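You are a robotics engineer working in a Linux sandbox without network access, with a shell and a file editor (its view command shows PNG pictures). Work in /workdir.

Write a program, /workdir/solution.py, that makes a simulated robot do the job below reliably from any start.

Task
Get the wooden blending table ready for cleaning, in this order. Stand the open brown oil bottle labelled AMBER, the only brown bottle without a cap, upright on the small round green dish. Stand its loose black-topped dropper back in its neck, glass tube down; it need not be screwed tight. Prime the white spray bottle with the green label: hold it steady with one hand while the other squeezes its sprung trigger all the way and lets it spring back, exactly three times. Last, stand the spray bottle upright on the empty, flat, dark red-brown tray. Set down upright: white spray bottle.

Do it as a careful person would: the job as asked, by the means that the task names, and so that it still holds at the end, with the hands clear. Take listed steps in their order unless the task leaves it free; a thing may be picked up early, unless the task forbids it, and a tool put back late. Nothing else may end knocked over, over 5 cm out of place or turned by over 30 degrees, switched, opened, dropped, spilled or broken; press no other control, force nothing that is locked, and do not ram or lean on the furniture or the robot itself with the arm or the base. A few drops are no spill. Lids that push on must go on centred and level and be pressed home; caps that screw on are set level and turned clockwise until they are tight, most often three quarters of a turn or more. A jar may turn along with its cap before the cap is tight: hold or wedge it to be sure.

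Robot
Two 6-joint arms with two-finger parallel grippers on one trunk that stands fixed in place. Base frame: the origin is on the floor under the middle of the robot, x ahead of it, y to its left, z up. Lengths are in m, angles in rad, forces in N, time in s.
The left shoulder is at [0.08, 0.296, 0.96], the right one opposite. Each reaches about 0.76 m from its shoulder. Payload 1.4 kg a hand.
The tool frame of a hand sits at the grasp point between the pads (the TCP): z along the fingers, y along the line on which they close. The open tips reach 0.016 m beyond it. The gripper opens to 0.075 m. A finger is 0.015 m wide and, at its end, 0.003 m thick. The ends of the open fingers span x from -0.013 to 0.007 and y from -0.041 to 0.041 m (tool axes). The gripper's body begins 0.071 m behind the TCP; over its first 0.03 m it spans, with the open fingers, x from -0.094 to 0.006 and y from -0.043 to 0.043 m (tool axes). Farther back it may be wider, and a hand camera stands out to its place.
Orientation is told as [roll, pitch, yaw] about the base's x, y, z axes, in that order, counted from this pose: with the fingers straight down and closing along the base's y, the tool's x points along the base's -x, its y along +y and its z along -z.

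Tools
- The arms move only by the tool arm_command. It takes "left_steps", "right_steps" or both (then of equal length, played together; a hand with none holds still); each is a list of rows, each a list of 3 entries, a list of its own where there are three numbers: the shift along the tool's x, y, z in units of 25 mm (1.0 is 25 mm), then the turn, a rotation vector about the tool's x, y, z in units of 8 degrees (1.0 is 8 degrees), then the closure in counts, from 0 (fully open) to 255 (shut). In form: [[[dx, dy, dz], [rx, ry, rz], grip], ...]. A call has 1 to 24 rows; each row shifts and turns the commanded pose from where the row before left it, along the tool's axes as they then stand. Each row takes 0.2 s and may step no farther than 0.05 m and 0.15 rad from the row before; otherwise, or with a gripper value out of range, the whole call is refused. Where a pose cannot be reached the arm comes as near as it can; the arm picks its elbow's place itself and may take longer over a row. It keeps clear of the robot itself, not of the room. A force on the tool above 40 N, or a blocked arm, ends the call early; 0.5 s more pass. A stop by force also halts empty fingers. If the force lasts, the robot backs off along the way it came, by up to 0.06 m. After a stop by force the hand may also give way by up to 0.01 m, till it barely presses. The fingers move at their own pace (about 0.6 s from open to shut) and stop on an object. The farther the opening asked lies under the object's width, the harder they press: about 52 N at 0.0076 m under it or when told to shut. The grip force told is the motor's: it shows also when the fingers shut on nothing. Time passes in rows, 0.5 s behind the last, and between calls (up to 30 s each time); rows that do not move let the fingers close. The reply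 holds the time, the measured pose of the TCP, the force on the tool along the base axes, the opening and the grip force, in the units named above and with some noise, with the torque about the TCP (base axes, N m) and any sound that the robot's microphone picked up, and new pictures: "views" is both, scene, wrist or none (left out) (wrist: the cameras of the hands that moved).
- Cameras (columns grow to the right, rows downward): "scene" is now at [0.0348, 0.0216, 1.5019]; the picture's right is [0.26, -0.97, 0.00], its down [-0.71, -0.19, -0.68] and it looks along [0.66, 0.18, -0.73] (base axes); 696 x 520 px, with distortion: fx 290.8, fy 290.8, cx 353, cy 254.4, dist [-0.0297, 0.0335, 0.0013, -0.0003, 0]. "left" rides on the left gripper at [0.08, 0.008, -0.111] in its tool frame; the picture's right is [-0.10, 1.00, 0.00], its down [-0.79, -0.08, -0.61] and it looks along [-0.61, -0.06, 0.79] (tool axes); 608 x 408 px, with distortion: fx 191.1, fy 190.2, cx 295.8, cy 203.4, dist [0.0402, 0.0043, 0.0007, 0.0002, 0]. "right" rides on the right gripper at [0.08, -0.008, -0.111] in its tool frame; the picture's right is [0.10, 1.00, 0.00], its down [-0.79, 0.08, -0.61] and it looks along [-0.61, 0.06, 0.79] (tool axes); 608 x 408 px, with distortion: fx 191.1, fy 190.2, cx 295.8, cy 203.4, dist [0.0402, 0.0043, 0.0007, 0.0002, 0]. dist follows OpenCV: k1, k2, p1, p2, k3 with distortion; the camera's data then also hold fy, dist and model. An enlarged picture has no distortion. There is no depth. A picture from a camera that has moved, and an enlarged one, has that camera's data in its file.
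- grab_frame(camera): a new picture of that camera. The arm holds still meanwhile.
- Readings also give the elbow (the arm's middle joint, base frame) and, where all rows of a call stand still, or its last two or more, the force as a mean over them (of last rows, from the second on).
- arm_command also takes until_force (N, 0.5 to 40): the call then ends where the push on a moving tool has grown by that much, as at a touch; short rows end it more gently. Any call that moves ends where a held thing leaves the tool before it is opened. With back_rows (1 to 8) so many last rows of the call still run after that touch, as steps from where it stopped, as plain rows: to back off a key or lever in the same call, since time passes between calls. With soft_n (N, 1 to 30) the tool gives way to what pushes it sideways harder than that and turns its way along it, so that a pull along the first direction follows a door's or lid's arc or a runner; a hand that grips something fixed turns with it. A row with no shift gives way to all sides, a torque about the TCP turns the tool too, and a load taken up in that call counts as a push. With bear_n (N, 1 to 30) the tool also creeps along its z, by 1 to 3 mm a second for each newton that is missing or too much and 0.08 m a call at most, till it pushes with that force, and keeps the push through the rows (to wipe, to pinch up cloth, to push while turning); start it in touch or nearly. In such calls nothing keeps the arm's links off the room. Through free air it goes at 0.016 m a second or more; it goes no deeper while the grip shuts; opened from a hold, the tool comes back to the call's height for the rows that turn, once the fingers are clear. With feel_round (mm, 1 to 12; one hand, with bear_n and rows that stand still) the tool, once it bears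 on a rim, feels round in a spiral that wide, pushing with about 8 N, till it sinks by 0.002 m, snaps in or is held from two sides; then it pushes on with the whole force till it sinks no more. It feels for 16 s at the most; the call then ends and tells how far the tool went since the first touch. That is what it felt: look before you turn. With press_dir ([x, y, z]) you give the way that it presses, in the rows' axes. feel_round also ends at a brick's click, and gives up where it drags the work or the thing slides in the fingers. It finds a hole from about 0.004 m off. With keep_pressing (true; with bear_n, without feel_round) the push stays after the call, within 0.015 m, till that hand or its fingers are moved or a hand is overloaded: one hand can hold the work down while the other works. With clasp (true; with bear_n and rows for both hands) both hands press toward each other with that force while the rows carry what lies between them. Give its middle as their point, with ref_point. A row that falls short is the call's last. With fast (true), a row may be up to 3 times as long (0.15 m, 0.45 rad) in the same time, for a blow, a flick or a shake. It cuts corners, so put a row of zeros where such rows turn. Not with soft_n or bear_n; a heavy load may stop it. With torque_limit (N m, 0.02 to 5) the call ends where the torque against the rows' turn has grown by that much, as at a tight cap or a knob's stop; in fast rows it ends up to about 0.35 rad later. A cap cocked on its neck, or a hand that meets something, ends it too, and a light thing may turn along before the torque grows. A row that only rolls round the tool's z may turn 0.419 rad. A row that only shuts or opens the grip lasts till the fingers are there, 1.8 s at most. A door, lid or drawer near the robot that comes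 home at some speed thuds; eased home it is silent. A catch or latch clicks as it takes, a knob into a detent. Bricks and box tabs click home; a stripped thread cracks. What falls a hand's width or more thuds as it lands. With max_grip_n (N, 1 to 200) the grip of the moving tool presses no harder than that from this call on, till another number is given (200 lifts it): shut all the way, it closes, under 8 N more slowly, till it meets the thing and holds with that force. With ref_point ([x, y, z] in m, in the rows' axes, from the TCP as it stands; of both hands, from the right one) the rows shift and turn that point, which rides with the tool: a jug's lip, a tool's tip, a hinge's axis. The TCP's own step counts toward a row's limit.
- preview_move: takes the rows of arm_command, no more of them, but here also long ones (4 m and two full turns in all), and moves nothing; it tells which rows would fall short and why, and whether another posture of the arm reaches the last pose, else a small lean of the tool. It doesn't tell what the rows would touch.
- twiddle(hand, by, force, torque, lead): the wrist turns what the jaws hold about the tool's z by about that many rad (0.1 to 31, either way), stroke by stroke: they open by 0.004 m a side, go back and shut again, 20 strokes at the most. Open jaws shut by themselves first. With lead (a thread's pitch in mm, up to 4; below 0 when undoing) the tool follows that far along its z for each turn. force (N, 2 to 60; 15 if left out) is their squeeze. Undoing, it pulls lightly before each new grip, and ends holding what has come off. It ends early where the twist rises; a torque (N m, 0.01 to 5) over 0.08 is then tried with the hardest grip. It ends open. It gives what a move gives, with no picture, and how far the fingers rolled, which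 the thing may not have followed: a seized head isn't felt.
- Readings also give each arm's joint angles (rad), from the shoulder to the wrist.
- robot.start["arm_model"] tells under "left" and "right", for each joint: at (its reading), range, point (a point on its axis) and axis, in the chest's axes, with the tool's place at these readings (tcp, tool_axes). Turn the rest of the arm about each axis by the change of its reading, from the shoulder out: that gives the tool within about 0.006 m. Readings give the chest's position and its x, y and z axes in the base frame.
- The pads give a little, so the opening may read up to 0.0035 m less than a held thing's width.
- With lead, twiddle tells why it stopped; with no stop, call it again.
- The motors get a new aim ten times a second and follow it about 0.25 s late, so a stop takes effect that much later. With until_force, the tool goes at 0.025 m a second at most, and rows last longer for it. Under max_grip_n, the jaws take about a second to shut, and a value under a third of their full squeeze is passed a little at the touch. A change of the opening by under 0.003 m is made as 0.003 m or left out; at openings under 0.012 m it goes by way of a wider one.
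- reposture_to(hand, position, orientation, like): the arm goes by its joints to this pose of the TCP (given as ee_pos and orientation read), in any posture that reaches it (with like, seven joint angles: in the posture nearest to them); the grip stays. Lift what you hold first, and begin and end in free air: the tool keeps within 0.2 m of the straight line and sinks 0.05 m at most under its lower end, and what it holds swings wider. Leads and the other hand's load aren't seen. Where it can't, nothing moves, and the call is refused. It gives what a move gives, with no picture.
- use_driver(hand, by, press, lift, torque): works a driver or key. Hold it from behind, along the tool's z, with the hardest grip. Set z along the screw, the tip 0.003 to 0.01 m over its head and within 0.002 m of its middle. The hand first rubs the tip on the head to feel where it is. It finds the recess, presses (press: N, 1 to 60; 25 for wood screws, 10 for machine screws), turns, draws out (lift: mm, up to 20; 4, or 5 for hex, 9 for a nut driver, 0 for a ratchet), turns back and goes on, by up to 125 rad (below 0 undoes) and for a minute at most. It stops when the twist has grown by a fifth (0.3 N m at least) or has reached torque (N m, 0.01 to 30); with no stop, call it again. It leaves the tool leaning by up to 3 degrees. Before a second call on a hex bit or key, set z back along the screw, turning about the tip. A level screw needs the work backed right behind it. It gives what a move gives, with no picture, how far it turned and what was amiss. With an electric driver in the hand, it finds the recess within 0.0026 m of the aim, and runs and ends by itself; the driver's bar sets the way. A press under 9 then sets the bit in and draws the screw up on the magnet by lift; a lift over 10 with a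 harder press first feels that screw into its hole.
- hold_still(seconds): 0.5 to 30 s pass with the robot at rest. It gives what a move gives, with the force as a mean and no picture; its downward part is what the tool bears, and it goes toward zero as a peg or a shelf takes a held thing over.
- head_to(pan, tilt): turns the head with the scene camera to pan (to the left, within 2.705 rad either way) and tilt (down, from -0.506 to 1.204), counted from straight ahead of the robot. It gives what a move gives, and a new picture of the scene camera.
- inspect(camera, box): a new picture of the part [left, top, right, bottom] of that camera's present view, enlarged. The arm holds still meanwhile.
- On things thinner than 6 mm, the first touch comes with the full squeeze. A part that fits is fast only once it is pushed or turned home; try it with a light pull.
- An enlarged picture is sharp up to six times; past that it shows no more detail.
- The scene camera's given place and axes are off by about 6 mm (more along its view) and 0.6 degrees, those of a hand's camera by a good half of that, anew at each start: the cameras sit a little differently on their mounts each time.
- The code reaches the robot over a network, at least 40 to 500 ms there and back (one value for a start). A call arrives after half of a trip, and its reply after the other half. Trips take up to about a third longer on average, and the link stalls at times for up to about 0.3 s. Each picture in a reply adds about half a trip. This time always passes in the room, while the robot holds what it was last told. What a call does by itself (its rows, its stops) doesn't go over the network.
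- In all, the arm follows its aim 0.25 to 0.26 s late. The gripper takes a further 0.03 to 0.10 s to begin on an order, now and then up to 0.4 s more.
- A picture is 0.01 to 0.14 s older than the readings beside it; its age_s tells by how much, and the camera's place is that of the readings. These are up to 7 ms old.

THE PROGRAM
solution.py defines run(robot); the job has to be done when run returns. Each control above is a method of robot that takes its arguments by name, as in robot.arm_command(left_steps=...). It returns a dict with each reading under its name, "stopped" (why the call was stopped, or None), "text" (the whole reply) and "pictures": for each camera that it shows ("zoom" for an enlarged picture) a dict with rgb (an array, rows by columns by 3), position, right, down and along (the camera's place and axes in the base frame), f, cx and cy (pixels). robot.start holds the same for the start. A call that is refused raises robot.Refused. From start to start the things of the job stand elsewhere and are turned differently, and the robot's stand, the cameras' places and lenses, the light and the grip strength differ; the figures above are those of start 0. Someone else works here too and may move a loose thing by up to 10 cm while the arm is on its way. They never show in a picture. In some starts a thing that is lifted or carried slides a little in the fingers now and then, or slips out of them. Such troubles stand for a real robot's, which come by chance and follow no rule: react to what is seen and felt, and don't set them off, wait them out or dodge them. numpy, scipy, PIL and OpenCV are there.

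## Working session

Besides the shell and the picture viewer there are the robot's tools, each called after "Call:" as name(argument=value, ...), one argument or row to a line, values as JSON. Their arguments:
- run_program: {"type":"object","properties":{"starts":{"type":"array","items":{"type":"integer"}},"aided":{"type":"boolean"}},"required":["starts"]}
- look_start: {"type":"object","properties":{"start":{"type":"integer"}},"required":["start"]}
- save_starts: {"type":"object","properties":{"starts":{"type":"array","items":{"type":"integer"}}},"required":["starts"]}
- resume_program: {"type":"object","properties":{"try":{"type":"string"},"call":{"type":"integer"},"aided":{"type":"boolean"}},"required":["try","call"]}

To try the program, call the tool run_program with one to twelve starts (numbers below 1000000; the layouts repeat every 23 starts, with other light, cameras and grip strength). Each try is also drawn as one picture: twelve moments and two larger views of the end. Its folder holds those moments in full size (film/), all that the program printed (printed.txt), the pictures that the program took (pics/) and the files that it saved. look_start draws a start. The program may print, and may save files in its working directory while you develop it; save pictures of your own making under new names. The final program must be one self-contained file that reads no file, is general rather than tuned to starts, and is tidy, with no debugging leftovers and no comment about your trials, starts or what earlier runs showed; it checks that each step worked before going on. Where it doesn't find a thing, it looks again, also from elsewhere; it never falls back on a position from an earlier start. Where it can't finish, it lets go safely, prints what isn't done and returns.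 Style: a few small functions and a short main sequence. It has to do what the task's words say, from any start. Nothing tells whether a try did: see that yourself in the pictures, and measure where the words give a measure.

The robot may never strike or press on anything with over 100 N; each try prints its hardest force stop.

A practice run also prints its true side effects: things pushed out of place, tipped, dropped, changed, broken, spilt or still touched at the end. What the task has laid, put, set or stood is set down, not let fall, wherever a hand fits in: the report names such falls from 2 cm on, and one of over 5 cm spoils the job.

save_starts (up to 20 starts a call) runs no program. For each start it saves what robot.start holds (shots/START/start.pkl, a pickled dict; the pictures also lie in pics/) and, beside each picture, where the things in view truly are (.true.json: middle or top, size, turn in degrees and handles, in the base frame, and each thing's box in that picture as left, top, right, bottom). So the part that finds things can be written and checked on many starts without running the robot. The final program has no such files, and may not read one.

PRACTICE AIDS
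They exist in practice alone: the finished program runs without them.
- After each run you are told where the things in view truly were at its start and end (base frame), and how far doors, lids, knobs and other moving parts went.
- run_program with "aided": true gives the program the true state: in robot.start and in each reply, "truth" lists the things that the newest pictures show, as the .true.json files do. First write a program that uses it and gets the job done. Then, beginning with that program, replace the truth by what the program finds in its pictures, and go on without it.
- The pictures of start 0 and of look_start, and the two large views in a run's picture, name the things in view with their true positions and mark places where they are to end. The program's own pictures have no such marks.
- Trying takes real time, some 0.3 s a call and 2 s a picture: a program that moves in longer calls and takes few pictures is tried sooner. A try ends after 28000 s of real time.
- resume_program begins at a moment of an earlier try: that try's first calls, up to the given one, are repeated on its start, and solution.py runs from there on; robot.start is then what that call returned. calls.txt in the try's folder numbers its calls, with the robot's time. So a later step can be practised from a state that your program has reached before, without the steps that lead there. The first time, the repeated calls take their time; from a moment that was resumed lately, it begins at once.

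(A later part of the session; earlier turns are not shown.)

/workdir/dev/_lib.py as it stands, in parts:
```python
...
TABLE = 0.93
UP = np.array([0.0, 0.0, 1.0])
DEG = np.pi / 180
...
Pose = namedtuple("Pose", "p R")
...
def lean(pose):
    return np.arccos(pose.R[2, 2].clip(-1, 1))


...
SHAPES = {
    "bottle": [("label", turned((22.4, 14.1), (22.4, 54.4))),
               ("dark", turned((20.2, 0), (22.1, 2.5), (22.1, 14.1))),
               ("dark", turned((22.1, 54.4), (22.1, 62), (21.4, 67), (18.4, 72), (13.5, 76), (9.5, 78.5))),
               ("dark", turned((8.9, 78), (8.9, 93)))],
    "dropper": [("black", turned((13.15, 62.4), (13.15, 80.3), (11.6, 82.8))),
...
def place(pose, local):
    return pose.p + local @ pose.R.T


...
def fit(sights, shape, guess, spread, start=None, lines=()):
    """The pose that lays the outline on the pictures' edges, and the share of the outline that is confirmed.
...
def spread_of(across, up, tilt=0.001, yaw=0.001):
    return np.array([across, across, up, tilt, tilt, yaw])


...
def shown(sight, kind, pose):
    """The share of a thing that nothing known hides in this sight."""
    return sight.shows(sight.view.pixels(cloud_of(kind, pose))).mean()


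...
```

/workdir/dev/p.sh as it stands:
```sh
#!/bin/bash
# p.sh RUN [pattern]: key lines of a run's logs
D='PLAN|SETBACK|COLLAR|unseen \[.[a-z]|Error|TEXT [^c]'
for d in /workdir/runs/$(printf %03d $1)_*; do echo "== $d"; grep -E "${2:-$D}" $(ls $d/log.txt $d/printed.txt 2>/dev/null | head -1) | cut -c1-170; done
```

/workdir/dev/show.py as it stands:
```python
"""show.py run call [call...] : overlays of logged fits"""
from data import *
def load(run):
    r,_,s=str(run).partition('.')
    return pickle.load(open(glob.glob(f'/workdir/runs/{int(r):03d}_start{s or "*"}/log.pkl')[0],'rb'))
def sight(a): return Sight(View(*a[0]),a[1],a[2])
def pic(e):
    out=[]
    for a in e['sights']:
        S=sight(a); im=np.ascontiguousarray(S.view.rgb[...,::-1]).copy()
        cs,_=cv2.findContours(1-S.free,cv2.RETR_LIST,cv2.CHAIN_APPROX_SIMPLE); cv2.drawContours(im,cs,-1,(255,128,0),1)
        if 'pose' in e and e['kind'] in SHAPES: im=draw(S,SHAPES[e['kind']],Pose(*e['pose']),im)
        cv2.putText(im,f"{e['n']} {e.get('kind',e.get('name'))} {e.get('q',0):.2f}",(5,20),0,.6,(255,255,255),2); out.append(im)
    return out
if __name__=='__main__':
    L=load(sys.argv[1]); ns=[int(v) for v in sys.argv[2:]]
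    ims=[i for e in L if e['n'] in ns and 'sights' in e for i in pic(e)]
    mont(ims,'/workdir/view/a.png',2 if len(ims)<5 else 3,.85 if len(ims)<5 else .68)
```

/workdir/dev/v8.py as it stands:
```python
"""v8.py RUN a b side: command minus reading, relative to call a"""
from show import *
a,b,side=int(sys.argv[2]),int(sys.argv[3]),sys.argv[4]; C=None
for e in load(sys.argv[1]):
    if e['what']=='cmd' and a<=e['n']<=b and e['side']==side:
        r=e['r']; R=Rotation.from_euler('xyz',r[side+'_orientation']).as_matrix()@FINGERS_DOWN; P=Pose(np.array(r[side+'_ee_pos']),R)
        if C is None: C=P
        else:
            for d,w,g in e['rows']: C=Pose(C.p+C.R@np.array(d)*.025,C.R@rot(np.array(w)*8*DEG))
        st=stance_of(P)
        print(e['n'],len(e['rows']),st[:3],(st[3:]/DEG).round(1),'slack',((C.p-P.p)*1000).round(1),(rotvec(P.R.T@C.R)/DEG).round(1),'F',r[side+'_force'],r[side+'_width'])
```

Call:
run_program(
  starts=[4,8,10,12,13,14],
  aided=true,
)

```text
start 4: the program ran to its end; ended at 492 s after 343 calls; force stops 0; side effects: card tray was pushed out of place; picture: runs/022_start4/film.png
truly, at the start (base frame, m): dropper bottle middle [0.683, 0.208, 0.977], turned -175.0 degrees; card dish middle [0.451, 0.244, 0.935], turned 49.0 degrees; dropper cap middle [0.57, 0.45, 0.985], turned -90.0 degrees; trigger bottle of glass cleaner middle [0.583, 0.142, 1.065], turned 7.0 degrees; spray bottle trigger middle [0.546, 0.137, 1.155], turned to -0.0 degrees (shut 0.0, open 20.0); card tray middle [0.521, -0.023, 0.936], turned -65.0 degrees; dropper bottle middle [0.712, 0.407, 0.977], turned -43.0 degrees
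truly, at the end (base frame, m): dropper bottle middle [0.449, 0.245, 0.981], turned 165.0 degrees; card dish middle [0.451, 0.244, 0.935], turned 49.0 degrees; dropper cap middle [0.449, 0.245, 1.01], turned -130.0 degrees; trigger bottle of glass cleaner middle [0.54, 0.043, 1.071], turned -46.0 degrees; spray bottle trigger middle [0.515, 0.069, 1.161], turned to -0.0 degrees (shut 0.0, open 20.0); card tray middle [0.546, 0.041, 0.936], turned -46.0 degrees
truly, parts that move: spray bottle trigger turns from 0 (shut) to 20 (open) degrees: -0 at the start, -0 to 20 on the way, -0 at the end
the tray has been moved
the spray came to rest too high
Done.

start 8: the program ran to its end; ended at 147 s after 138 calls; force stops 0; side effects: none; picture: runs/022_start8/film.png
truly, at the start (base frame, m): dropper bottle middle [0.694, -0.048, 0.977], turned -124.0 degrees; card dish middle [0.503, 0.049, 0.935], turned 104.0 degrees; dropper cap middle [0.57, 0.2, 0.985], turned -90.0 degrees; trigger bottle of glass cleaner middle [0.482, -0.095, 1.065], turned 168.0 degrees; card tray middle [0.497, -0.347, 0.936], turned 113.0 degrees; dropper bottle middle [0.677, 0.401, 0.977], turned -126.0 degrees; dropper cap middle [0.677, 0.401, 1.004], turned -126.0 degrees; dropper bottle middle [0.681, 0.455, 0.977], turned 167.0 degrees; dropper bottle middle [0.718, 0.259, 0.977], turned 72.0 degrees; dropper bottle middle [0.718, 0.206, 0.977], turned -133.0 degrees; dropper cap middle [0.681, 0.455, 1.004], turned 167.0 degrees; dropper cap middle [0.718, 0.259, 1.004], turned 72.0 degrees; dropper bottle middle [0.712, 0.157, 0.977], turned -43.0 degrees; dropper cap middle [0.718, 0.206, 1.004], turned -133.0 degrees
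truly, at the end (base frame, m): dropper bottle middle [0.694, -0.048, 0.977], turned -124.0 degrees; card dish middle [0.503, 0.049, 0.935], turned 104.0 degrees; dropper cap middle [0.57, 0.2, 0.985], turned -90.0 degrees; trigger bottle of glass cleaner middle [0.457, -0.213, 1.065], turned -163.0 degrees; spray bottle trigger middle [0.492, -0.202, 1.155], turned to -0.0 degrees (shut 0.0, open 20.0); card tray middle [0.497, -0.347, 0.936], turned 113.0 degrees
truly, parts that move: spray bottle trigger turns from 0 (shut) to 20 (open) degrees: -0 at the start, -0 to -0 on the way, -0 at the end
the right hand has lost its hold
there is no way to reach and carry the thing
there is no way to reach and carry the thing
there is no way to reach and carry the thing
there is no way to reach and carry the thing
there is no way to reach and carry the thing
there is no way to reach and carry the thing
there is no way to reach and carry the thing
Not done: stand the bottle on the dish; stand the dropper in the neck; prime the spray bottle; stand the spray bottle on the tray

start 10: the program ran to its end; ended at 288 s after 277 calls; force stops 0; side effects: none; picture: runs/022_start10/film.png
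truly, at the start (base frame, m): dropper bottle middle [0.636, 0.187, 0.977], turned -33.0 degrees; card dish middle [0.431, 0.185, 0.935], turned -167.0 degrees; dropper cap middle [0.57, 0.3, 0.985], turned -90.0 degrees; trigger bottle of glass cleaner middle [0.433, 0.012, 1.065], turned 35.0 degrees; spray bottle trigger middle [0.403, -0.009, 1.155], turned to -0.0 degrees (shut 0.0, open 20.0); card tray middle [0.609, -0.127, 0.936], turned 57.0 degrees; dropper bottle middle [0.677, 0.501, 0.977], turned -126.0 degrees; dropper cap middle [0.677, 0.501, 1.004], turned -126.0 degrees; dropper bottle middle [0.718, 0.359, 0.977], turned 72.0 degrees; dropper bottle middle [0.681, 0.555, 0.977], turned 167.0 degrees; dropper bottle middle [0.718, 0.306, 0.977], turned -133.0 degrees; dropper bottle middle [0.712, 0.257, 0.977], turned -43.0 degrees; blotter stand middle [0.74, -0.25, 0.95], turned -90.0 degrees; dropper cap middle [0.718, 0.359, 1.004], turned 72.0 degrees
truly, at the end (base frame, m): dropper bottle middle [0.435, 0.188, 0.981], turned -65.0 degrees; card dish middle [0.431, 0.185, 0.935], turned -167.0 degrees; dropper cap middle [0.435, 0.188, 1.01], turned -128.0 degrees; trigger bottle of glass cleaner middle [0.608, -0.128, 1.071], turned 59.0 degrees; spray bottle trigger middle [0.589, -0.16, 1.161], turned to -0.0 degrees (shut 0.0, open 20.0); card tray middle [0.61, -0.127, 0.936], turned 57.0 degrees
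truly, parts that move: spray bottle trigger turns from 0 (shut) to 20 (open) degrees: -0 at the start, -0 to 20 on the way, -0 at the end
the spray came to rest too high
Done.

start 12: the program ran to its end; ended at 292 s after 217 calls; force stops 0; side effects: none; picture: runs/022_start12/film.png
truly, at the start (base frame, m): dropper bottle middle [0.707, 0.025, 0.977], turned 87.0 degrees; card dish middle [0.426, 0.075, 0.935], turned 79.0 degrees; dropper cap middle [0.57, 0.2, 0.985], turned -90.0 degrees; trigger bottle of glass cleaner middle [0.483, -0.069, 1.065], turned -105.0 degrees; spray bottle trigger middle [0.492, -0.033, 1.155], turned to -0.0 degrees (shut 0.0, open 20.0); card tray middle [0.529, -0.234, 0.936], turned -84.0 degrees; dropper bottle middle [0.677, 0.401, 0.977], turned -126.0 degrees; dropper cap middle [0.677, 0.401, 1.004], turned -126.0 degrees; dropper bottle middle [0.681, 0.455, 0.977], turned 167.0 degrees; dropper bottle middle [0.718, 0.259, 0.977], turned 72.0 degrees; dropper cap middle [0.681, 0.455, 1.004], turned 167.0 degrees; dropper bottle middle [0.718, 0.206, 0.977], turned -133.0 degrees; dropper cap middle [0.718, 0.259, 1.004], turned 72.0 degrees; dropper bottle middle [0.712, 0.157, 0.977], turned -43.0 degrees; dropper cap middle [0.718, 0.206, 1.004], turned -133.0 degrees; blotter stand middle [0.74, -0.35, 0.95], turned -90.0 degrees
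truly, at the end (base frame, m): dropper bottle middle [0.43, 0.072, 0.981], turned 79.0 degrees; card dish middle [0.426, 0.075, 0.935], turned 79.0 degrees; dropper cap middle [0.43, 0.072, 1.01], turned -141.0 degrees; trigger bottle of glass cleaner middle [0.526, -0.234, 1.071], turned -85.0 degrees; spray bottle trigger middle [0.523, -0.197, 1.161], turned to -0.0 degrees (shut 0.0, open 20.0); card tray middle [0.529, -0.234, 0.936], turned -84.0 degrees
truly, parts that move: spray bottle trigger turns from 0 (shut) to 20 (open) degrees: -0 at the start, -0 to 20 on the way, -0 at the end
Done.

start 13: the program ran to its end; ended at 317 s after 281 calls; force stops 0; side effects: none; picture: runs/022_start13/film.png
truly, at the start (base frame, m): dropper bottle middle [0.641, 0.285, 0.977], turned -26.0 degrees; card dish middle [0.481, 0.383, 0.935], turned -32.0 degrees; trigger bottle of glass cleaner middle [0.33, 0.244, 1.065], turned 44.0 degrees; spray bottle trigger middle [0.304, 0.219, 1.155], turned to -0.0 degrees (shut 0.0, open 20.0); card tray middle [0.505, 0.034, 0.936], turned 112.0 degrees; dropper cap middle [0.612, 0.457, 1.004], turned -43.0 degrees; dropper bottle middle [0.612, 0.457, 0.977], turned -43.0 degrees; dropper cap middle [0.618, 0.506, 1.004], turned -133.0 degrees; dropper bottle middle [0.618, 0.506, 0.977], turned -133.0 degrees; dropper cap middle [0.618, 0.559, 1.004], turned 72.0 degrees; dropper bottle middle [0.618, 0.559, 0.977], turned 72.0 degrees; dropper bottle middle [0.716, 0.4, 0.994], turned 146.0 degrees; dropper bottle middle [0.716, 0.349, 0.994], turned -145.0 degrees; dropper cap middle [0.577, 0.701, 1.004], turned -126.0 degrees; dropper bottle middle [0.713, 0.457, 0.994], turned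 170.0 degrees; dropper bottle middle [0.577, 0.701, 0.977], turned -126.0 degrees
truly, at the end (base frame, m): dropper bottle middle [0.493, 0.383, 0.981], turned -39.0 degrees; card dish middle [0.481, 0.383, 0.935], turned -32.0 degrees; dropper cap middle [0.493, 0.383, 1.01], turned -121.0 degrees; trigger bottle of glass cleaner middle [0.354, -0.055, 1.065], turned 45.0 degrees; spray bottle trigger middle [0.328, -0.081, 1.155], turned to -0.0 degrees (shut 0.0, open 20.0); card tray middle [0.505, 0.034, 0.936], turned 112.0 degrees; dropper cap middle [0.612, 0.457, 1.004], turned -43.0 degrees; dropper cap middle [0.618, 0.506, 1.004], turned -133.0 degrees; dropper bottle middle [0.612, 0.457, 0.977], turned -43.0 degrees; dropper cap middle [0.618, 0.559, 1.004], turned 72.0 degrees; dropper bottle middle [0.618, 0.506, 0.977], turned -133.0 degrees; dropper bottle middle [0.618, 0.559, 0.977], turned 72.0 degrees
truly, parts that move: spray bottle trigger turns from 0 (shut) to 20 (open) degrees: -0 at the start, -0 to -0 on the way, -0 at the end
the left hand has lost its hold
there is no way to reach and carry the thing
there is no way to reach and carry the thing
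there is no way to reach and carry the thing
there is no way to reach and carry the thing
Not done: stand the bottle on the dish; prime the spray bottle; stand the spray bottle on the tray

start 14: the program ran to its end; ended at 382 s after 337 calls; force stops 0; side effects: none; picture: runs/022_start14/film.png
truly, at the start (base frame, m): dropper bottle middle [0.679, 0.155, 0.977], turned 9.0 degrees; card dish middle [0.5, 0.196, 0.935], turned -73.0 degrees; dropper cap middle [0.57, 0.3, 0.985], turned -90.0 degrees; trigger bottle of glass cleaner middle [0.522, 0.052, 1.065], turned -63.0 degrees; spray bottle trigger middle [0.505, 0.085, 1.155], turned to -0.0 degrees (shut 0.0, open 20.0); card tray middle [0.468, -0.155, 0.936], turned -30.0 degrees; dropper bottle middle [0.712, 0.257, 0.977], turned -43.0 degrees; dropper bottle middle [0.718, 0.306, 0.977], turned -133.0 degrees; dropper bottle middle [0.718, 0.359, 0.977], turned 72.0 degrees; dropper bottle middle [0.677, 0.501, 0.977], turned -126.0 degrees; dropper cap middle [0.712, 0.257, 1.004], turned -43.0 degrees; dropper cap middle [0.718, 0.306, 1.004], turned -133.0 degrees; dropper cap middle [0.718, 0.359, 1.004], turned 72.0 degrees; blotter stand middle [0.74, -0.25, 0.95], turned -90.0 degrees; dropper cap middle [0.677, 0.501, 1.004], turned -126.0 degrees
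truly, at the end (base frame, m): dropper bottle middle [0.506, 0.187, 0.981], turned 0.0 degrees; card dish middle [0.5, 0.196, 0.935], turned -73.0 degrees; dropper cap middle [0.506, 0.187, 1.01], turned -47.0 degrees; trigger bottle of glass cleaner middle [0.466, -0.156, 1.071], turned -29.0 degrees; spray bottle trigger middle [0.434, -0.139, 1.161], turned to -0.0 degrees (shut 0.0, open 20.0); card tray middle [0.468, -0.155, 0.936], turned -30.0 degrees
truly, parts that move: spray bottle trigger turns from 0 (shut) to 20 (open) degrees: -0 at the start, -0 to 20 on the way, -0 at the end
the spray bottle is not in the middle of the tray
Done.
```

```bash
cd /workdir && dev/p.sh 22 'PLAN|SETBACK|unseen \[.[a-z]|Error|TEXT [^c]|lower|MOUNT'
```

```text
== /workdir/runs/022_start10
#0 t0 MOUNT left [-0.3  0.9 -1.8]
#0 t0 MOUNT right [ 3.3 -2.9 -3. ]
#8 t9 PLAN bottle -> dish left z0.056 p35 h10->-20 [0.633 0.192] [0.428 0.189]
#38 t42 lower from [-0.5  1.4 20. ]
#41 t47 lowered to [ 5.2 -0.4  0. ]
#51 t57 PLAN dropper -> bottle left z0.076 p35 h10->-20 [0.566 0.303] [0.436 0.188]
#172 t176 PLAN spray -> tray right z0.065 p20 h34->57 [0.433 0.015] [ 0.603 -0.12 ]
#228 t233 lower from [ 2.3  0.1 22.7]
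#232 t242 SETBACK the spray came to rest too high
#232 t242 lowered to [6.9 3.5 0. ]
#263 t269 lower from [ 0.4 -0.5 18.5]
#266 t275 lowered to [0.3 2.9 0. ]
== /workdir/runs/022_start12
#0 t0 MOUNT left [-0.5  0.4  2.2]
#0 t0 MOUNT right [ 0.2 -2.4  3.1]
#8 t10 PLAN bottle -> dish left z0.056 p20 h340->330 [0.692 0.021] [0.415 0.071]
#40 t57 lower from [ 0.  -0.2 19.2]
#42 t62 lowered to [ 5.3 -2.3  0. ]
#52 t74 PLAN dropper -> bottle left z0.076 p35 h10->-40 [0.557 0.195] [0.421 0.069]
#159 t214 PLAN spray -> tray right z0.188 p0 h-0->21 [ 0.475 -0.077] [ 0.518 -0.235]
#203 t270 lower from [ 0.9  2.3 17.5]
#206 t279 lowered to [-1.6  1.7  0. ]
== /workdir/runs/022_start13
#0 t0 MOUNT left [-5.3  2.2  5.6]
#0 t0 MOUNT right [ 1.3 -1.2  1.4]
#8 t9 PLAN spray -> None right z0.065 p20 h43->30 [0.336 0.25 ] [ 0.38 -0.12]
#50 t58 lower from [ 0.5  1.4 18.9]
#54 t66 lowered to [3.7 3.2 0. ]
#64 t76 PLAN bottle -> dish left z0.056 p35 h20->10 [0.649 0.288] [0.486 0.388]
#79 t95 TEXT None stopped in row 2 (left hand): the held thing left the tool; the commanded pose is now the measured one
#79 t95 SETBACK the left hand has lost its hold
#88 t104 PLAN bottle -> dish left z0.056 p35 h20->10 [0.652 0.286] [0.487 0.388]
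#122 t136 lower from [ 1.   0.4 18.8]
#124 t140 lowered to [2.2 1.2 0. ]
#133 t147 PLAN dropper -> bottle left z0.076 p45 h10->-10 [0.477 0.509] [0.493 0.392]
#211 t208 PLAN spray -> None left z0.188 p0 h-74->-60 [ 0.388 -0.118] [ 0.355 -0.06 ]
#246 t248 lower from [-0.1  1.7 19.5]
#248 t254 lowered to [-1.5 -3.6  0. ]
#257 t263 SETBACK there is no way to reach and carry the thing
#263 t277 SETBACK there is no way to reach and carry the thing
#269 t289 SETBACK there is no way to reach and carry the thing
#275 t302 SETBACK there is no way to reach and carry the thing
== /workdir/runs/022_start14
#0 t0 MOUNT left [ 3.7 -0.5 -4.1]
#0 t0 MOUNT right [-4.7  0.1  4.2]
#9 t10 PLAN bottle -> dish left z0.056 p30 h350->350 [0.676 0.156] [0.497 0.197]
#47 t55 lower from [-0.8 -0.4 18.6]
#49 t59 lowered to [-2.6  1.   0. ]
#58 t67 PLAN dropper -> bottle left z0.076 p35 h-0->-20 [0.572 0.302] [0.502 0.198]
#148 t156 PLAN spray -> None right z0.188 p0 h45->60 [0.52  0.051] [0.455 0.03 ]
#184 t198 lower from [-2.2 -4.  22.8]
#189 t209 lowered to [0.1 1.6 0. ]
#247 t279 PLAN spray -> tray left z0.065 p20 h323->330 [0.463 0.031] [ 0.465 -0.152]
#287 t324 lower from [-0.8 -1.2 19. ]
#289 t331 lowered to [ 0.1 -1.1 -0. ]
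#291 t331 SETBACK the spray bottle is not in the middle of the tray
#322 t359 lower from [ 1.5 -0.6 18.4]
#325 t367 lowered to [-0.1  3.6 -0. ]
== /workdir/runs/022_start4
#0 t0 MOUNT left [ 8.6  5.  -3.9]
#0 t0 MOUNT right [-2.3 -2.6  4.1]
#12 t10 SURVEY unseen ['bottle'] gone ['bottle'] edge 0.39 clutter 17
#12 t10 PLAN spray -> None left z0.065 p20 h6->300 [0.59  0.142] [ 0.46 -0.18]
#58 t81 lower from [-0.7  1.2 10.2]
#62 t91 lowered to [-0.5 -2.2  0. ]
#71 t103 PLAN bottle -> dish left z0.056 p30 h10->-10 [0.687 0.208] [0.456 0.243]
#105 t151 lower from [-0.6  1.4 21.5]
#108 t157 lowered to [-1.5  0.8  0. ]
#117 t166 PLAN dropper -> bottle left z0.076 p35 h20->-20 [0.572 0.446] [0.453 0.245]
#223 t318 PLAN spray -> tray right z0.188 p0 h45->40 [ 0.47  -0.184] [ 0.528 -0.02 ]
#250 t361 SETBACK the tray has been moved
#280 t399 lower from [-1.2  1.5 30.3]
#284 t409 SETBACK the spray came to rest too high
#284 t409 lowered to [11.5  3.8 -0. ]
#330 t468 lower from [-0.3  1.9 16. ]
#332 t476 lowered to [-3.5  1.   0. ]
== /workdir/runs/022_start8
#0 t0 MOUNT left [-1.4  0.1 -0.5]
#0 t0 MOUNT right [-2.3  3.4  5.5]
#8 t9 PLAN spray -> None right z0.188 p0 h33->-0 [ 0.48  -0.094] [ 0.605 -0.24 ]
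#38 t44 TEXT None stopped in row 4 (right hand): the held thing left the tool; the commanded pose is now the measured one
#38 t44 SETBACK the right hand has lost its hold
#47 t52 PLAN spray -> None left z0.188 p0 h-63->-45 [ 0.467 -0.087] [ 0.455 -0.21 ]
#84 t91 lower from [ 1.2 -1.8 18.5]
#86 t97 lowered to [ 0.2 -3.1  0. ]
#96 t108 SETBACK there is no way to reach and carry the thing
#102 t114 SETBACK there is no way to reach and carry the thing
#108 t120 SETBACK there is no way to reach and carry the thing
#114 t125 SETBACK there is no way to reach and carry the thing
#120 t130 SETBACK there is no way to reach and carry the thing
#126 t136 SETBACK there is no way to reach and carry the thing
#132 t141 SETBACK there is no way to reach and carry the thing
```

```bash
cd /workdir/dev && cat > tr.py <<'E'
"""tr.py RUN.S kind: changes of the true pose"""
from show import *
L=load(sys.argv[1]); last=None
for e in L:
    T=e.get('truth',{}).get(sys.argv[2])
    if T:
        t=min(T,key=lambda t:t['centre'][0]+abs(t['centre'][2]-1)*0) if last is None else min(T,key=lambda t:np.linalg.norm(np.array(t['centre'])-last[:3]))
        v=np.r_[t['centre'],t['yaw']/1000,t['tilt']/1000]
        if last is None or np.abs(v-last).max()>.002: print(e['n'],v[:3],t['yaw'],t['tilt']); last=v
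E
python tr.py 22.4 tray; python tr.py 22.4 spray; sed -n '/^#223/,/^#290/p' ../runs/022_start4/log.txt | cut -c1-150; python v8.py 22.4 224 252 right
```

```text
4 [ 0.521 -0.023  0.936] -65.0 0
250 [0.545 0.039 0.936] -46.0 0
275 [0.546 0.041 0.936] -46.0 0
4 [0.583 0.142 1.065] 7.0 0
51 [ 0.46  -0.173  1.089] -58.0 5
58 [ 0.463 -0.187  1.066] -62.0 3
67 [ 0.46  -0.19   1.065] -62.0 0
219 [ 0.462 -0.188  1.065] -61.0 0
250 [ 0.524 -0.034  1.068] -38.0 12
258 [ 0.522 -0.029  1.071] -39.0 10
262 [0.543 0.038 1.079] -19.0 5
269 [0.588 0.036 1.076] -45.0 5
275 [0.574 0.045 1.073] -51.0 4
280 [0.572 0.045 1.073] -50.0 5
306 [0.573 0.048 1.102] -50.0 4
309 [0.554 0.043 1.101] -18.0 8
316 [0.536 0.032 1.075] -51.0 6
323 [0.544 0.044 1.091] -44.0 3
330 [0.545 0.045 1.086] -47.0 1
334 [0.541 0.044 1.071] -46.0 0
#223 t318   locate tray q0.87 -guess [ 4.1  0.7 -0. ] -true [ 7.4  2.8 -0.3] lean 0.0/0 yaw 115/115
#223 t318 SURVEY unseen [] gone [] edge 0.39 clutter 15
#223 t318 PLAN spray -> tray right z0.188 p0 h45->40 [ 0.47  -0.184] [ 0.528 -0.02 ]
#226 t328   locate spray q0.68 -guess [ 0.2 -0.1 -0.1] -true [ 7.3  3.4 -0.6] lean 0.2/0 yaw 120/119
#228 t328   locate spray q0.57 -guess [-4.2  0.2  0.2] -true [ 3.   3.6 -0.2] lean 0.2/0 yaw 120/119
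#228 t328 HAND right shift [ 7.9  1.7 -0.2] turn [-0.9  0.1 -0.1]
#231 t331   locate spray q0.56 -guess [1.2 2.2 1.5] -true [8.4 5.6 1.1] lean 0.2/0 yaw 120/119
#236 t341 shut right 0.0307 44.5 shift [ 6.7 -0.4 -1.7] turn [-0.8  0.1  0. ]
#250 t361   locate tray q0.01 -guess [0. 0. 0.] -true [-16.6 -59.2  -0.3] lean 0.0/0 yaw 115/134
#250 t361 SETBACK the tray has been moved
#258 t371   locate tray q0.01 -guess [0. 0. 0.] -true [-17.6 -60.2  -0.3] lean 0.0/0 yaw 115/134
#259 t371   locate tray q0.75 -guess [  2.8 -11.1  -0. ] -true [ 4.8  0.9 -0. ] lean 0.0/0 yaw 134/134
#259 t371 SURVEY unseen [] gone ['spray'] edge 0.39 clutter 15
#262 t377   locate tray q0.86 -guess [-0.1  0.4 -0. ] -true [ 4.7  1.3 -0. ] lean 0.0/0 yaw 134/134
#264 t377   locate spray q0.44 -guess [-45.2  -7.   -0. ] -true [-39.1  -0.6  25.3] lean 2.2/5 yaw 154/161
#264 t377   fit spray q0.61 -guess [-35.  -11.3   0.2] -true [-32.5  -0.8  25.6] lean 0.8/5 yaw 158/161
#264 t377 REL est [-40.2  -3.8 168.6] err [-37.2  -1.8  25.6]
#269 t386   locate spray q0.47 -guess [ 3.5 -3.1 -0. ] -true [-29.3  -2.8  26.8] lean 3.9/5 yaw 135/135
#269 t386   fit spray q0.63 -guess [ 8.6 -6.9  0.5] -true [-25.   -3.1  27.2] lean 5.2/5 yaw 139/135
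#269 t386 REL est [ 12.3  -8.  167.2] err [-29.7  -4.   27.2]
#275 t393   locate spray q0.56 -guess [ 0.2  2.4 -0.1] -true [-24.   -3.8  26. ] lean 1.2/4 yaw 134/129
#275 t393   fit spray q0.67 -guess [ 0.9  2.8 -0. ] -true [-24.   -3.9  26.1] lean 1.6/4 yaw 133/129
#275 t393 REL est [ -0.8   0.1 163.1] err [-28.8  -3.9  26.1]
#280 t399   locate spray q0.56 -guess [ 0.7 -0.9 -0. ] -true [-23.3  -3.4  26.3] lean 0.7/5 yaw 136/130
#280 t399   fit spray q0.66 -guess [ 0.1 -0.6 -0.1] -true [-23.8  -3.5  26.3] lean 0.7/5 yaw 135/130
#280 t399 REL est [ -2.6   0.6 163.3] err [-28.6  -3.4  26.3]
#280 t399 lower from [-1.2  1.5 30.3]
#284 t409 SETBACK the spray came to rest too high
#284 t409 lowered to [11.5  3.8 -0. ]
#306 t436   locate tray q0.82 -guess [-3.8  2.2 -0. ] -true [ 1.   2.1 -0. ] lean 0.0/0 yaw 135/134
#306 t436 SURVEY unseen [] gone ['spray'] edge 0.39 clutter 15
#309 t442   locate tray q0.80 -guess [-0.   0.2 -0.1] -true [ 1.   2.3 -0.1] lean 0.0/0 yaw 134/134
#311 t442   locate spray q0.35 -guess [42.3 15.3  0. ] -true [19.5 12.5 -1.6] lean 4.1/8 yaw 165/162
#311 t442   fit spray q0.49 -guess [36.6  7.5 -0.3] -true [16.5  9.1 -1.8] lean 3.3/8 yaw 165/162
#311 t442 REL est [ 23.5   9.  163.2] err [15.5  7.  -1.8]
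#316 t452   locate spray q0.57 -guess [-0.5 -5.3  0. ] -true [16.7  1.4 -0.1] lean 4.3/6 yaw 133/129
#316 t452   fit spray q0.79 -guess [-17.7  -4.4  -0.6] -true [ 5.6 -0.1 -0.6] lean 3.4/6 yaw 127/129
#316 t452 REL est [ -5.4 -11.2 138.4] err [ 4.6 -2.2 -0.6]
#323 t460   locate spray q0.64 -guess [-0.8 -1.   0. ] -true [ 5.  -0.3 -0.4] lean 0.8/3 yaw 134/136
#323 t460   fit spray q0.82 -guess [-8.6 -3.  -0.1] -true [ 2.3  0.  -0.5] lean 1.6/3 yaw 138/136
#323 t460 REL est [ -0.7   0.9 154.5] err [ 1.3 -2.1 -0.5]
#330 t468   locate spray q0.74 -guess [0.1 1.2 0. ] -true [ 2.4 -0.1 -1. ] lean 0.2/1 yaw 135/133
#330 t468   fit spray q0.82 -guess [-0.1  1.4 -0. ] -true [ 2.1 -0.2 -1.1] lean 0.2/1 yaw 134/133
#330 t468 REL est [  0.1   1.7 149. ] err [ 1.1 -2.3 -1. ]
#330 t468 lower from [-0.3  1.9 16. ]
#332 t476 lowered to [-3.5  1.   0. ]
#334 t476   locate spray q0.69 -guess [-1.8 -1.  -0. ] -true [ 1. -0.  1.] lean 0.8/0 yaw 136/134
#334 t476   fit spray q0.77 -guess [-2.2 -1.2 -0.1] -true [ 1. -0.  1.] lean 0.6/0 yaw 136/134
#334 t476 REL est [ -5.    0.9 136. ] err [-0.  -2.1  1. ]
#339 t488   locate spray q0.75 -guess [-0.5  1.7 -0.1] -true [ 6.5  1.7 -2.2] lean 0.1/0 yaw 136/134
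#340 t488   locate dropper q0.61 -guess [-2.9  0.8 -0. ] -true [ 4.9  0.9 -1. ] lean 0.0/0
#341 t488   locate bottle q0.66 -guess [-2.9  1.1  0. ] -true [ 5.2  1.3 -0.4] lean 0.0/0
#342 t488   locate dish q0.98 -guess [-2.9  1.1 -0. ] -true [4.7 0.9 0. ] lean 0.0/0
#343 t488   locate tray q0.76 -guess [ 2.2  2.4 -0. ] -true [ 3.2  4.5 -0. ] lean 0.0/0 yaw 134/134
#343 t488 SURVEY unseen [] gone [] edge 0.39 clutter 15
224 1 [ 0.23  -0.406  1.148] [-30.8  39.7] slack [0. 0. 0.] [0. 0. 0.] F [-1.0, -0.6, 1.1] 0.0561
225 17 [ 0.402 -0.257  1.124] [43.4 -0.8] slack [-0.2  3.  -4.7] [-0.8  0.1  0.3] F [-2.2, -1.0, 0.7] 0.0561
229 1 [ 0.401 -0.252  1.12 ] [44.6 -0.5] slack [-0.4  2.8 -6.4] [-0.6  0.5  0.5] F [-0.8, -0.2, 1.0] 0.0561
232 9 [ 0.459 -0.189  1.111] [44.6  0.7] slack [2.4 2.7 1.7] [-0.4 -0.3 -1.3] F [-3.0, -2.2, -2.4] 0.0561
233 2 [ 0.463 -0.189  1.121] [44.6 -0.1] slack [ 1.1  2.5 -0.3] [-0.2 -0.2 -0.7] F [-3.2, -1.2, -2.5] 0.0561
234 1 [ 0.464 -0.189  1.121] [44.3 -0.1] slack [-1.2  2.1 -2. ] [-0.3 -0.2 -0. ] F [-1.3, -0.8, -3.1] 0.0561
235 1 [ 0.463 -0.189  1.119] [44.2 -0.2] slack [-2.4  1.8 -1.4] [-0.5 -0.1  0.2] F [1.9, -1.0, 0.8] 0.0561
236 1 [ 0.462 -0.189  1.119] [44.4 -0.1] slack [-1.9  1.7 -1.3] [-0.3 -0.2 -0. ] F [0.7, 0.2, -0.5] 0.0307
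237 2 [ 0.463 -0.189  1.12 ] [44.3  0.8] slack [-2.4  1.9 10. ] [-0.4 -1.1 -0.5] F [0.6, 1.2, -4.6] 0.0307
238 2 [ 0.463 -0.19   1.121] [44.2  1.4] slack [-3.   3.  20.3] [-0.6 -2.6 -1.5] F [2.0, 0.7, -6.2] 0.0307
239 2 [ 0.463 -0.19   1.121] [44.2  1.4] slack [-3.4  3.7 30.1] [-0.8 -4.1 -2.6] F [0.7, 0.3, -6.9] 0.0307
240 2 [ 0.463 -0.189  1.122] [44.2  1.4] slack [-3.9  3.9 39.3] [-1.  -5.6 -4.2] F [-1.9, -0.1, -9.4] 0.0307
241 2 [ 0.463 -0.19   1.122] [44.   1.4] slack [-4.2  4.8 48.3] [-1.4 -7.1 -6. ] F [0.5, 0.9, -7.9] 0.0307
242 2 [ 0.462 -0.188  1.123] [44.3  1.2] slack [-4.1  4.2 56.6] [-1.6 -8.4 -7.9] F [1.1, 0.0, -8.0] 0.0307
243 2 [ 0.461 -0.187  1.123] [45.3  1.1] slack [-2.2  2.7 64.1] [-0.8 -9.5 -9.8] F [-1.4, 1.2, -9.7] 0.0307
244 2 [ 0.463 -0.188  1.127] [44.7  0.3] slack [-2.7  1.8 67.7] [ -0.5 -10.  -10.2] F [-1.4, 0.1, -9.6] 0.0307
245 4 [ 0.467 -0.19   1.158] [44.5 -0.2] slack [-7.5  2.6 69.3] [ -0.4  -9.9 -10.4] F [-0.6, 1.3, -11.9] 0.0338
246 1 [ 0.464 -0.189  1.162] [44.4 -0.4] slack [-8.9  3.2 67. ] [ -0.5  -9.6 -10.4] F [4.1, 0.9, -6.6] 0.0338
247 5 [ 0.483 -0.136  1.153] [43.1  2.3] slack [-2.3  2.  75.3] [  0.4 -12.1  -8.8] F [-3.8, -2.0, -11.5] 0.0336
248 6 [ 0.512 -0.081  1.153] [40.   1.7] slack [-4.9  4.4 82.3] [  0.1 -14.   -5.8] F [-5.6, -3.6, -10.3] 0.0334
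249 5 [ 0.523 -0.023  1.154] [38.7  1.2] slack [-7.2  2.9 88.1] [  0.  -15.3  -3.4] F [-6.2, -3.9, -10.8] 0.0334
251 2 [ 0.523 -0.021  1.165] [39.  1.] slack [-8.   0.4 88.9] [  0.4 -15.   -3.5] F [-4.0, -3.3, -11.9] 0.033
252 1 [ 0.524 -0.021  1.165] [38.6  1.1] slack [-9.3 -1.2 83.7] [  0.3 -14.9  -3.6] F [2.2, 0.8, -5.1] 0.033
```

View /workdir/runs/022_start4/film.png

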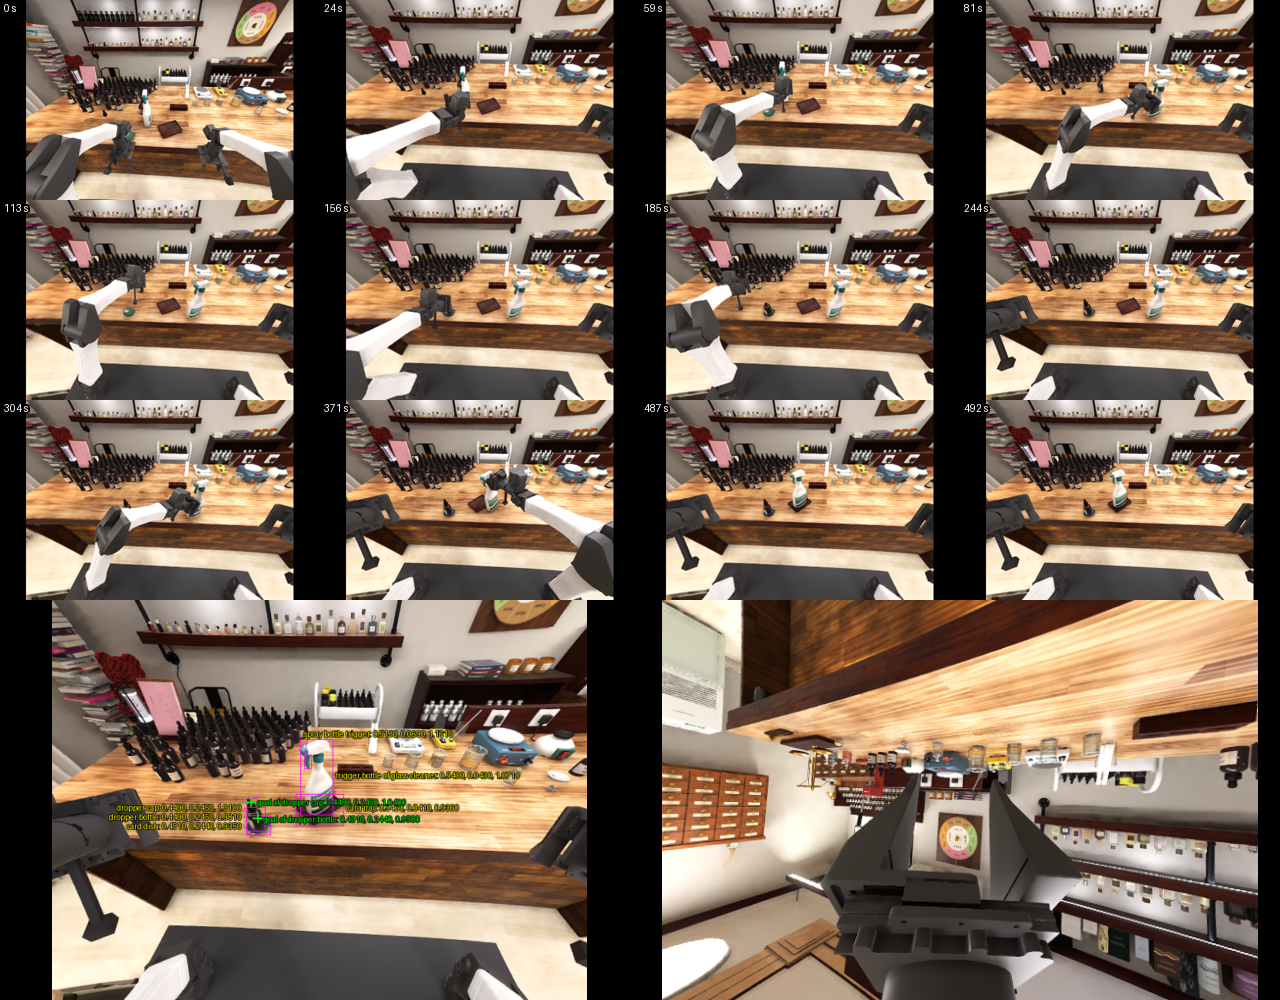

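```bash
cd /workdir/dev && cat > h1.py <<'E'
from show import *
from multiprocessing import Pool
def one(run):
    out=[run]
    for e in load(run):
        if e.get('kind')=='spray' and 'sights' in e and e['sights'][0][0][0]['position'][2]>1.4 and e['q']>.4:
            held=e['what']=='fit'
            if not held and e['guess'][0][2]>TABLE+.001: continue
            if not held and e['n']>15: continue
            S=sight(e['sights'][0]); P=Pose(*e['pose']); t=e['truth']['spray'][0]
            pose,q=fit([S],SHAPES['spray'],P,spread_of(.03,.03,.03,.2))
            pose,q=fit([S],SHAPES['spray'],P,spread_of(.03,.03,.03,.2),pose)
            err=lambda p:((place(p,.135*UP)-t['centre'])*1000).round()
            out.append(f"  {e['n']} {'held' if held else 'stands'} was {err(P)} now {err(pose)} q {e['q']:.2f}->{q:.2f} lean {lean(pose)/DEG:.0f}/{t['tilt']} shown {shown(S,'spray',pose):.2f}")
    return '\n'.join(out)
with Pool(6) as p: print('\n'.join(p.map(one,sys.argv[1:])))
E
nproc; python h1.py 22.4 22.10 22.12 22.13 22.14 22.8
```

```text
2
22.4
  4 stands was [ 7. -0. -0.] now [17.  2. -9.] q 0.71->0.84 lean 0/0 shown 1.00
  51 held was [-2.  7.  7.] now [ 6.  3. -0.] q 0.71->0.75 lean 4/5 shown 0.76
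  58 held was [-3.  7.  9.] now [ 9.  1. -4.] q 0.72->0.82 lean 2/3 shown 0.80
  264 held was [-32.  -1.  26.] now [16.  1. -9.] q 0.61->0.91 lean 5/5 shown 0.74
  269 held was [-25.  -3.  27.] now [10. -0. -4.] q 0.63->0.71 lean 4/5 shown 0.54
  275 held was [-24.  -4.  26.] now [ 7. -1. -2.] q 0.67->0.77 lean 3/4 shown 0.52
  280 held was [-24.  -3.  26.] now [ 6. -0. -1.] q 0.66->0.79 lean 4/5 shown 0.49
  311 held was [16.  9. -2.] now [14.  2. -6.] q 0.49->0.70 lean 6/8 shown 0.80
  316 held was [ 6. -0. -1.] now [ 7.  0. -5.] q 0.79->0.90 lean 6/6 shown 0.36
  323 held was [ 2.  0. -1.] now [11.  1. -9.] q 0.82->0.84 lean 3/3 shown 0.53
  330 held was [ 2. -0. -1.] now [ 9.  0. -8.] q 0.82->0.85 lean 1/1 shown 0.49
  334 held was [ 1. -0.  1.] now [10.  1. -8.] q 0.77->0.82 lean 1/0 shown 0.50
22.10
  4 stands was [-1.  6. -0.] now [ 2.  6. -4.] q 0.78->0.87 lean 1/0 shown 1.00
  202 held was [-30.  14.  20.] now [-4.  7. -1.] q 0.67->0.83 lean 5/5 shown 0.86
  209 held was [-34.  15.  23.] now [-3.  8. -2.] q 0.61->0.77 lean 2/2 shown 0.90
  216 held was [-32.  14.  21.] now [-3.  7. -2.] q 0.61->0.79 lean 3/3 shown 0.90
  223 held was [-32.  15.  22.] now [-2.  8. -2.] q 0.62->0.78 lean 4/4 shown 0.90
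  252 held was [ 4.  3. -9.] now [-2.  4. -4.] q 0.81->0.81 lean 11/11 shown 0.89
  258 held was [-9.  6.  1.] now [-4.  5. -3.] q 0.81->0.82 lean 0/0 shown 0.88
  263 held was [-8.  6.  0.] now [-4.  5. -3.] q 0.78->0.78 lean 1/1 shown 0.88
  268 held was [-6.  6. -1.] now [-3.  5. -4.] q 0.83->0.83 lean 0/0 shown 0.88
22.12
  4 stands was [-14.  -4.  -0.] now [-8. -5. -6.] q 0.80->0.95 lean 0/0 shown 1.00
  189 held was [-8. -4. -4.] now [-6. -5. -5.] q 0.81->0.82 lean 12/12 shown 0.82
  196 held was [-10.  -3.  -1.] now [-5. -5. -6.] q 0.77->0.78 lean 1/1 shown 0.70
  203 held was [-12.  -3.   0.] now [-6. -5. -6.] q 0.75->0.76 lean 1/1 shown 0.72
  208 held was [-11.  -3.   0.] now [-5. -5. -5.] q 0.75->0.79 lean 1/1 shown 0.68
22.13
  4 stands was [6. 6. 0.] now [0. 2. 6.] q 0.50->0.74 lean 1/0 shown 1.00
  12 stands was [6. 6. 0.] now [3. 4. 3.] q 0.48->0.63 lean 0/0 shown 0.90
  43 held was [ 4. -5.  1.] now [-4. -2. 10.] q 0.83->0.85 lean 3/3 shown 0.80
  50 held was [ 3. -3.  3.] now [-3. -1. 10.] q 0.83->0.85 lean 1/1 shown 0.82
  239 held was [ 1. -1.  4.] now [-3.  0. 10.] q 0.83->0.82 lean 3/3 shown 0.64
  246 held was [ 0. -1.  4.] now [-4. -0. 10.] q 0.79->0.78 lean 1/1 shown 0.63
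22.14
  4 stands was [-2. -0. -0.] now [ 2.  1. -4.] q 0.74->0.85 lean 1/0 shown 1.00
  179 held was [-3. -1.  3.] now [ 3. -0. -4.] q 0.80->0.82 lean 5/5 shown 0.74
  184 held was [-3. -0.  2.] now [ 3.  0. -6.] q 0.78->0.83 lean 1/0 shown 0.68
  276 held was [-9.  7.  6.] now [-9.  7.  6.] q 0.85->0.83 lean 2/1 shown 0.56
  283 held was [-9.  7.  6.] now [ 3.  2. -4.] q 0.77->0.77 lean 1/2 shown 0.62
  287 held was [-9.  8.  7.] now [ 2.  3. -3.] q 0.79->0.76 lean 1/2 shown 0.62
  291 held was [ 0.  3. -1.] now [ 3.  2. -4.] q 0.75->0.77 lean 1/2 shown 0.66
  311 held was [-4.  4.  1.] now [-5.  5.  1.] q 0.82->0.82 lean 2/1 shown 0.58
  318 held was [-3.  4. -0.] now [-0.  3. -2.] q 0.75->0.75 lean 1/2 shown 0.62
  322 held was [-3.  4.  0.] now [ 3.  2. -5.] q 0.75->0.75 lean 0/1 shown 0.62
  327 held was [-2.  3. -1.] now [ 5. -0. -7.] q 0.78->0.78 lean 1/1 shown 0.65
22.8
  4 stands was [-2.  1. -0.] now [ 2.  1. -4.] q 0.61->0.69 lean 0/0 shown 1.00
  12 stands was [-2.  1. -0.] now [ 2.  1. -4.] q 0.61->0.69 lean 0/0 shown 1.00
  77 held was [-7.  3.  3.] now [-3.  1. -1.] q 0.82->0.84 lean 7/6 shown 0.24
  84 held was [-8.  4.  4.] now [-2.  0. -1.] q 0.85->0.85 lean 1/2 shown 0.30
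```

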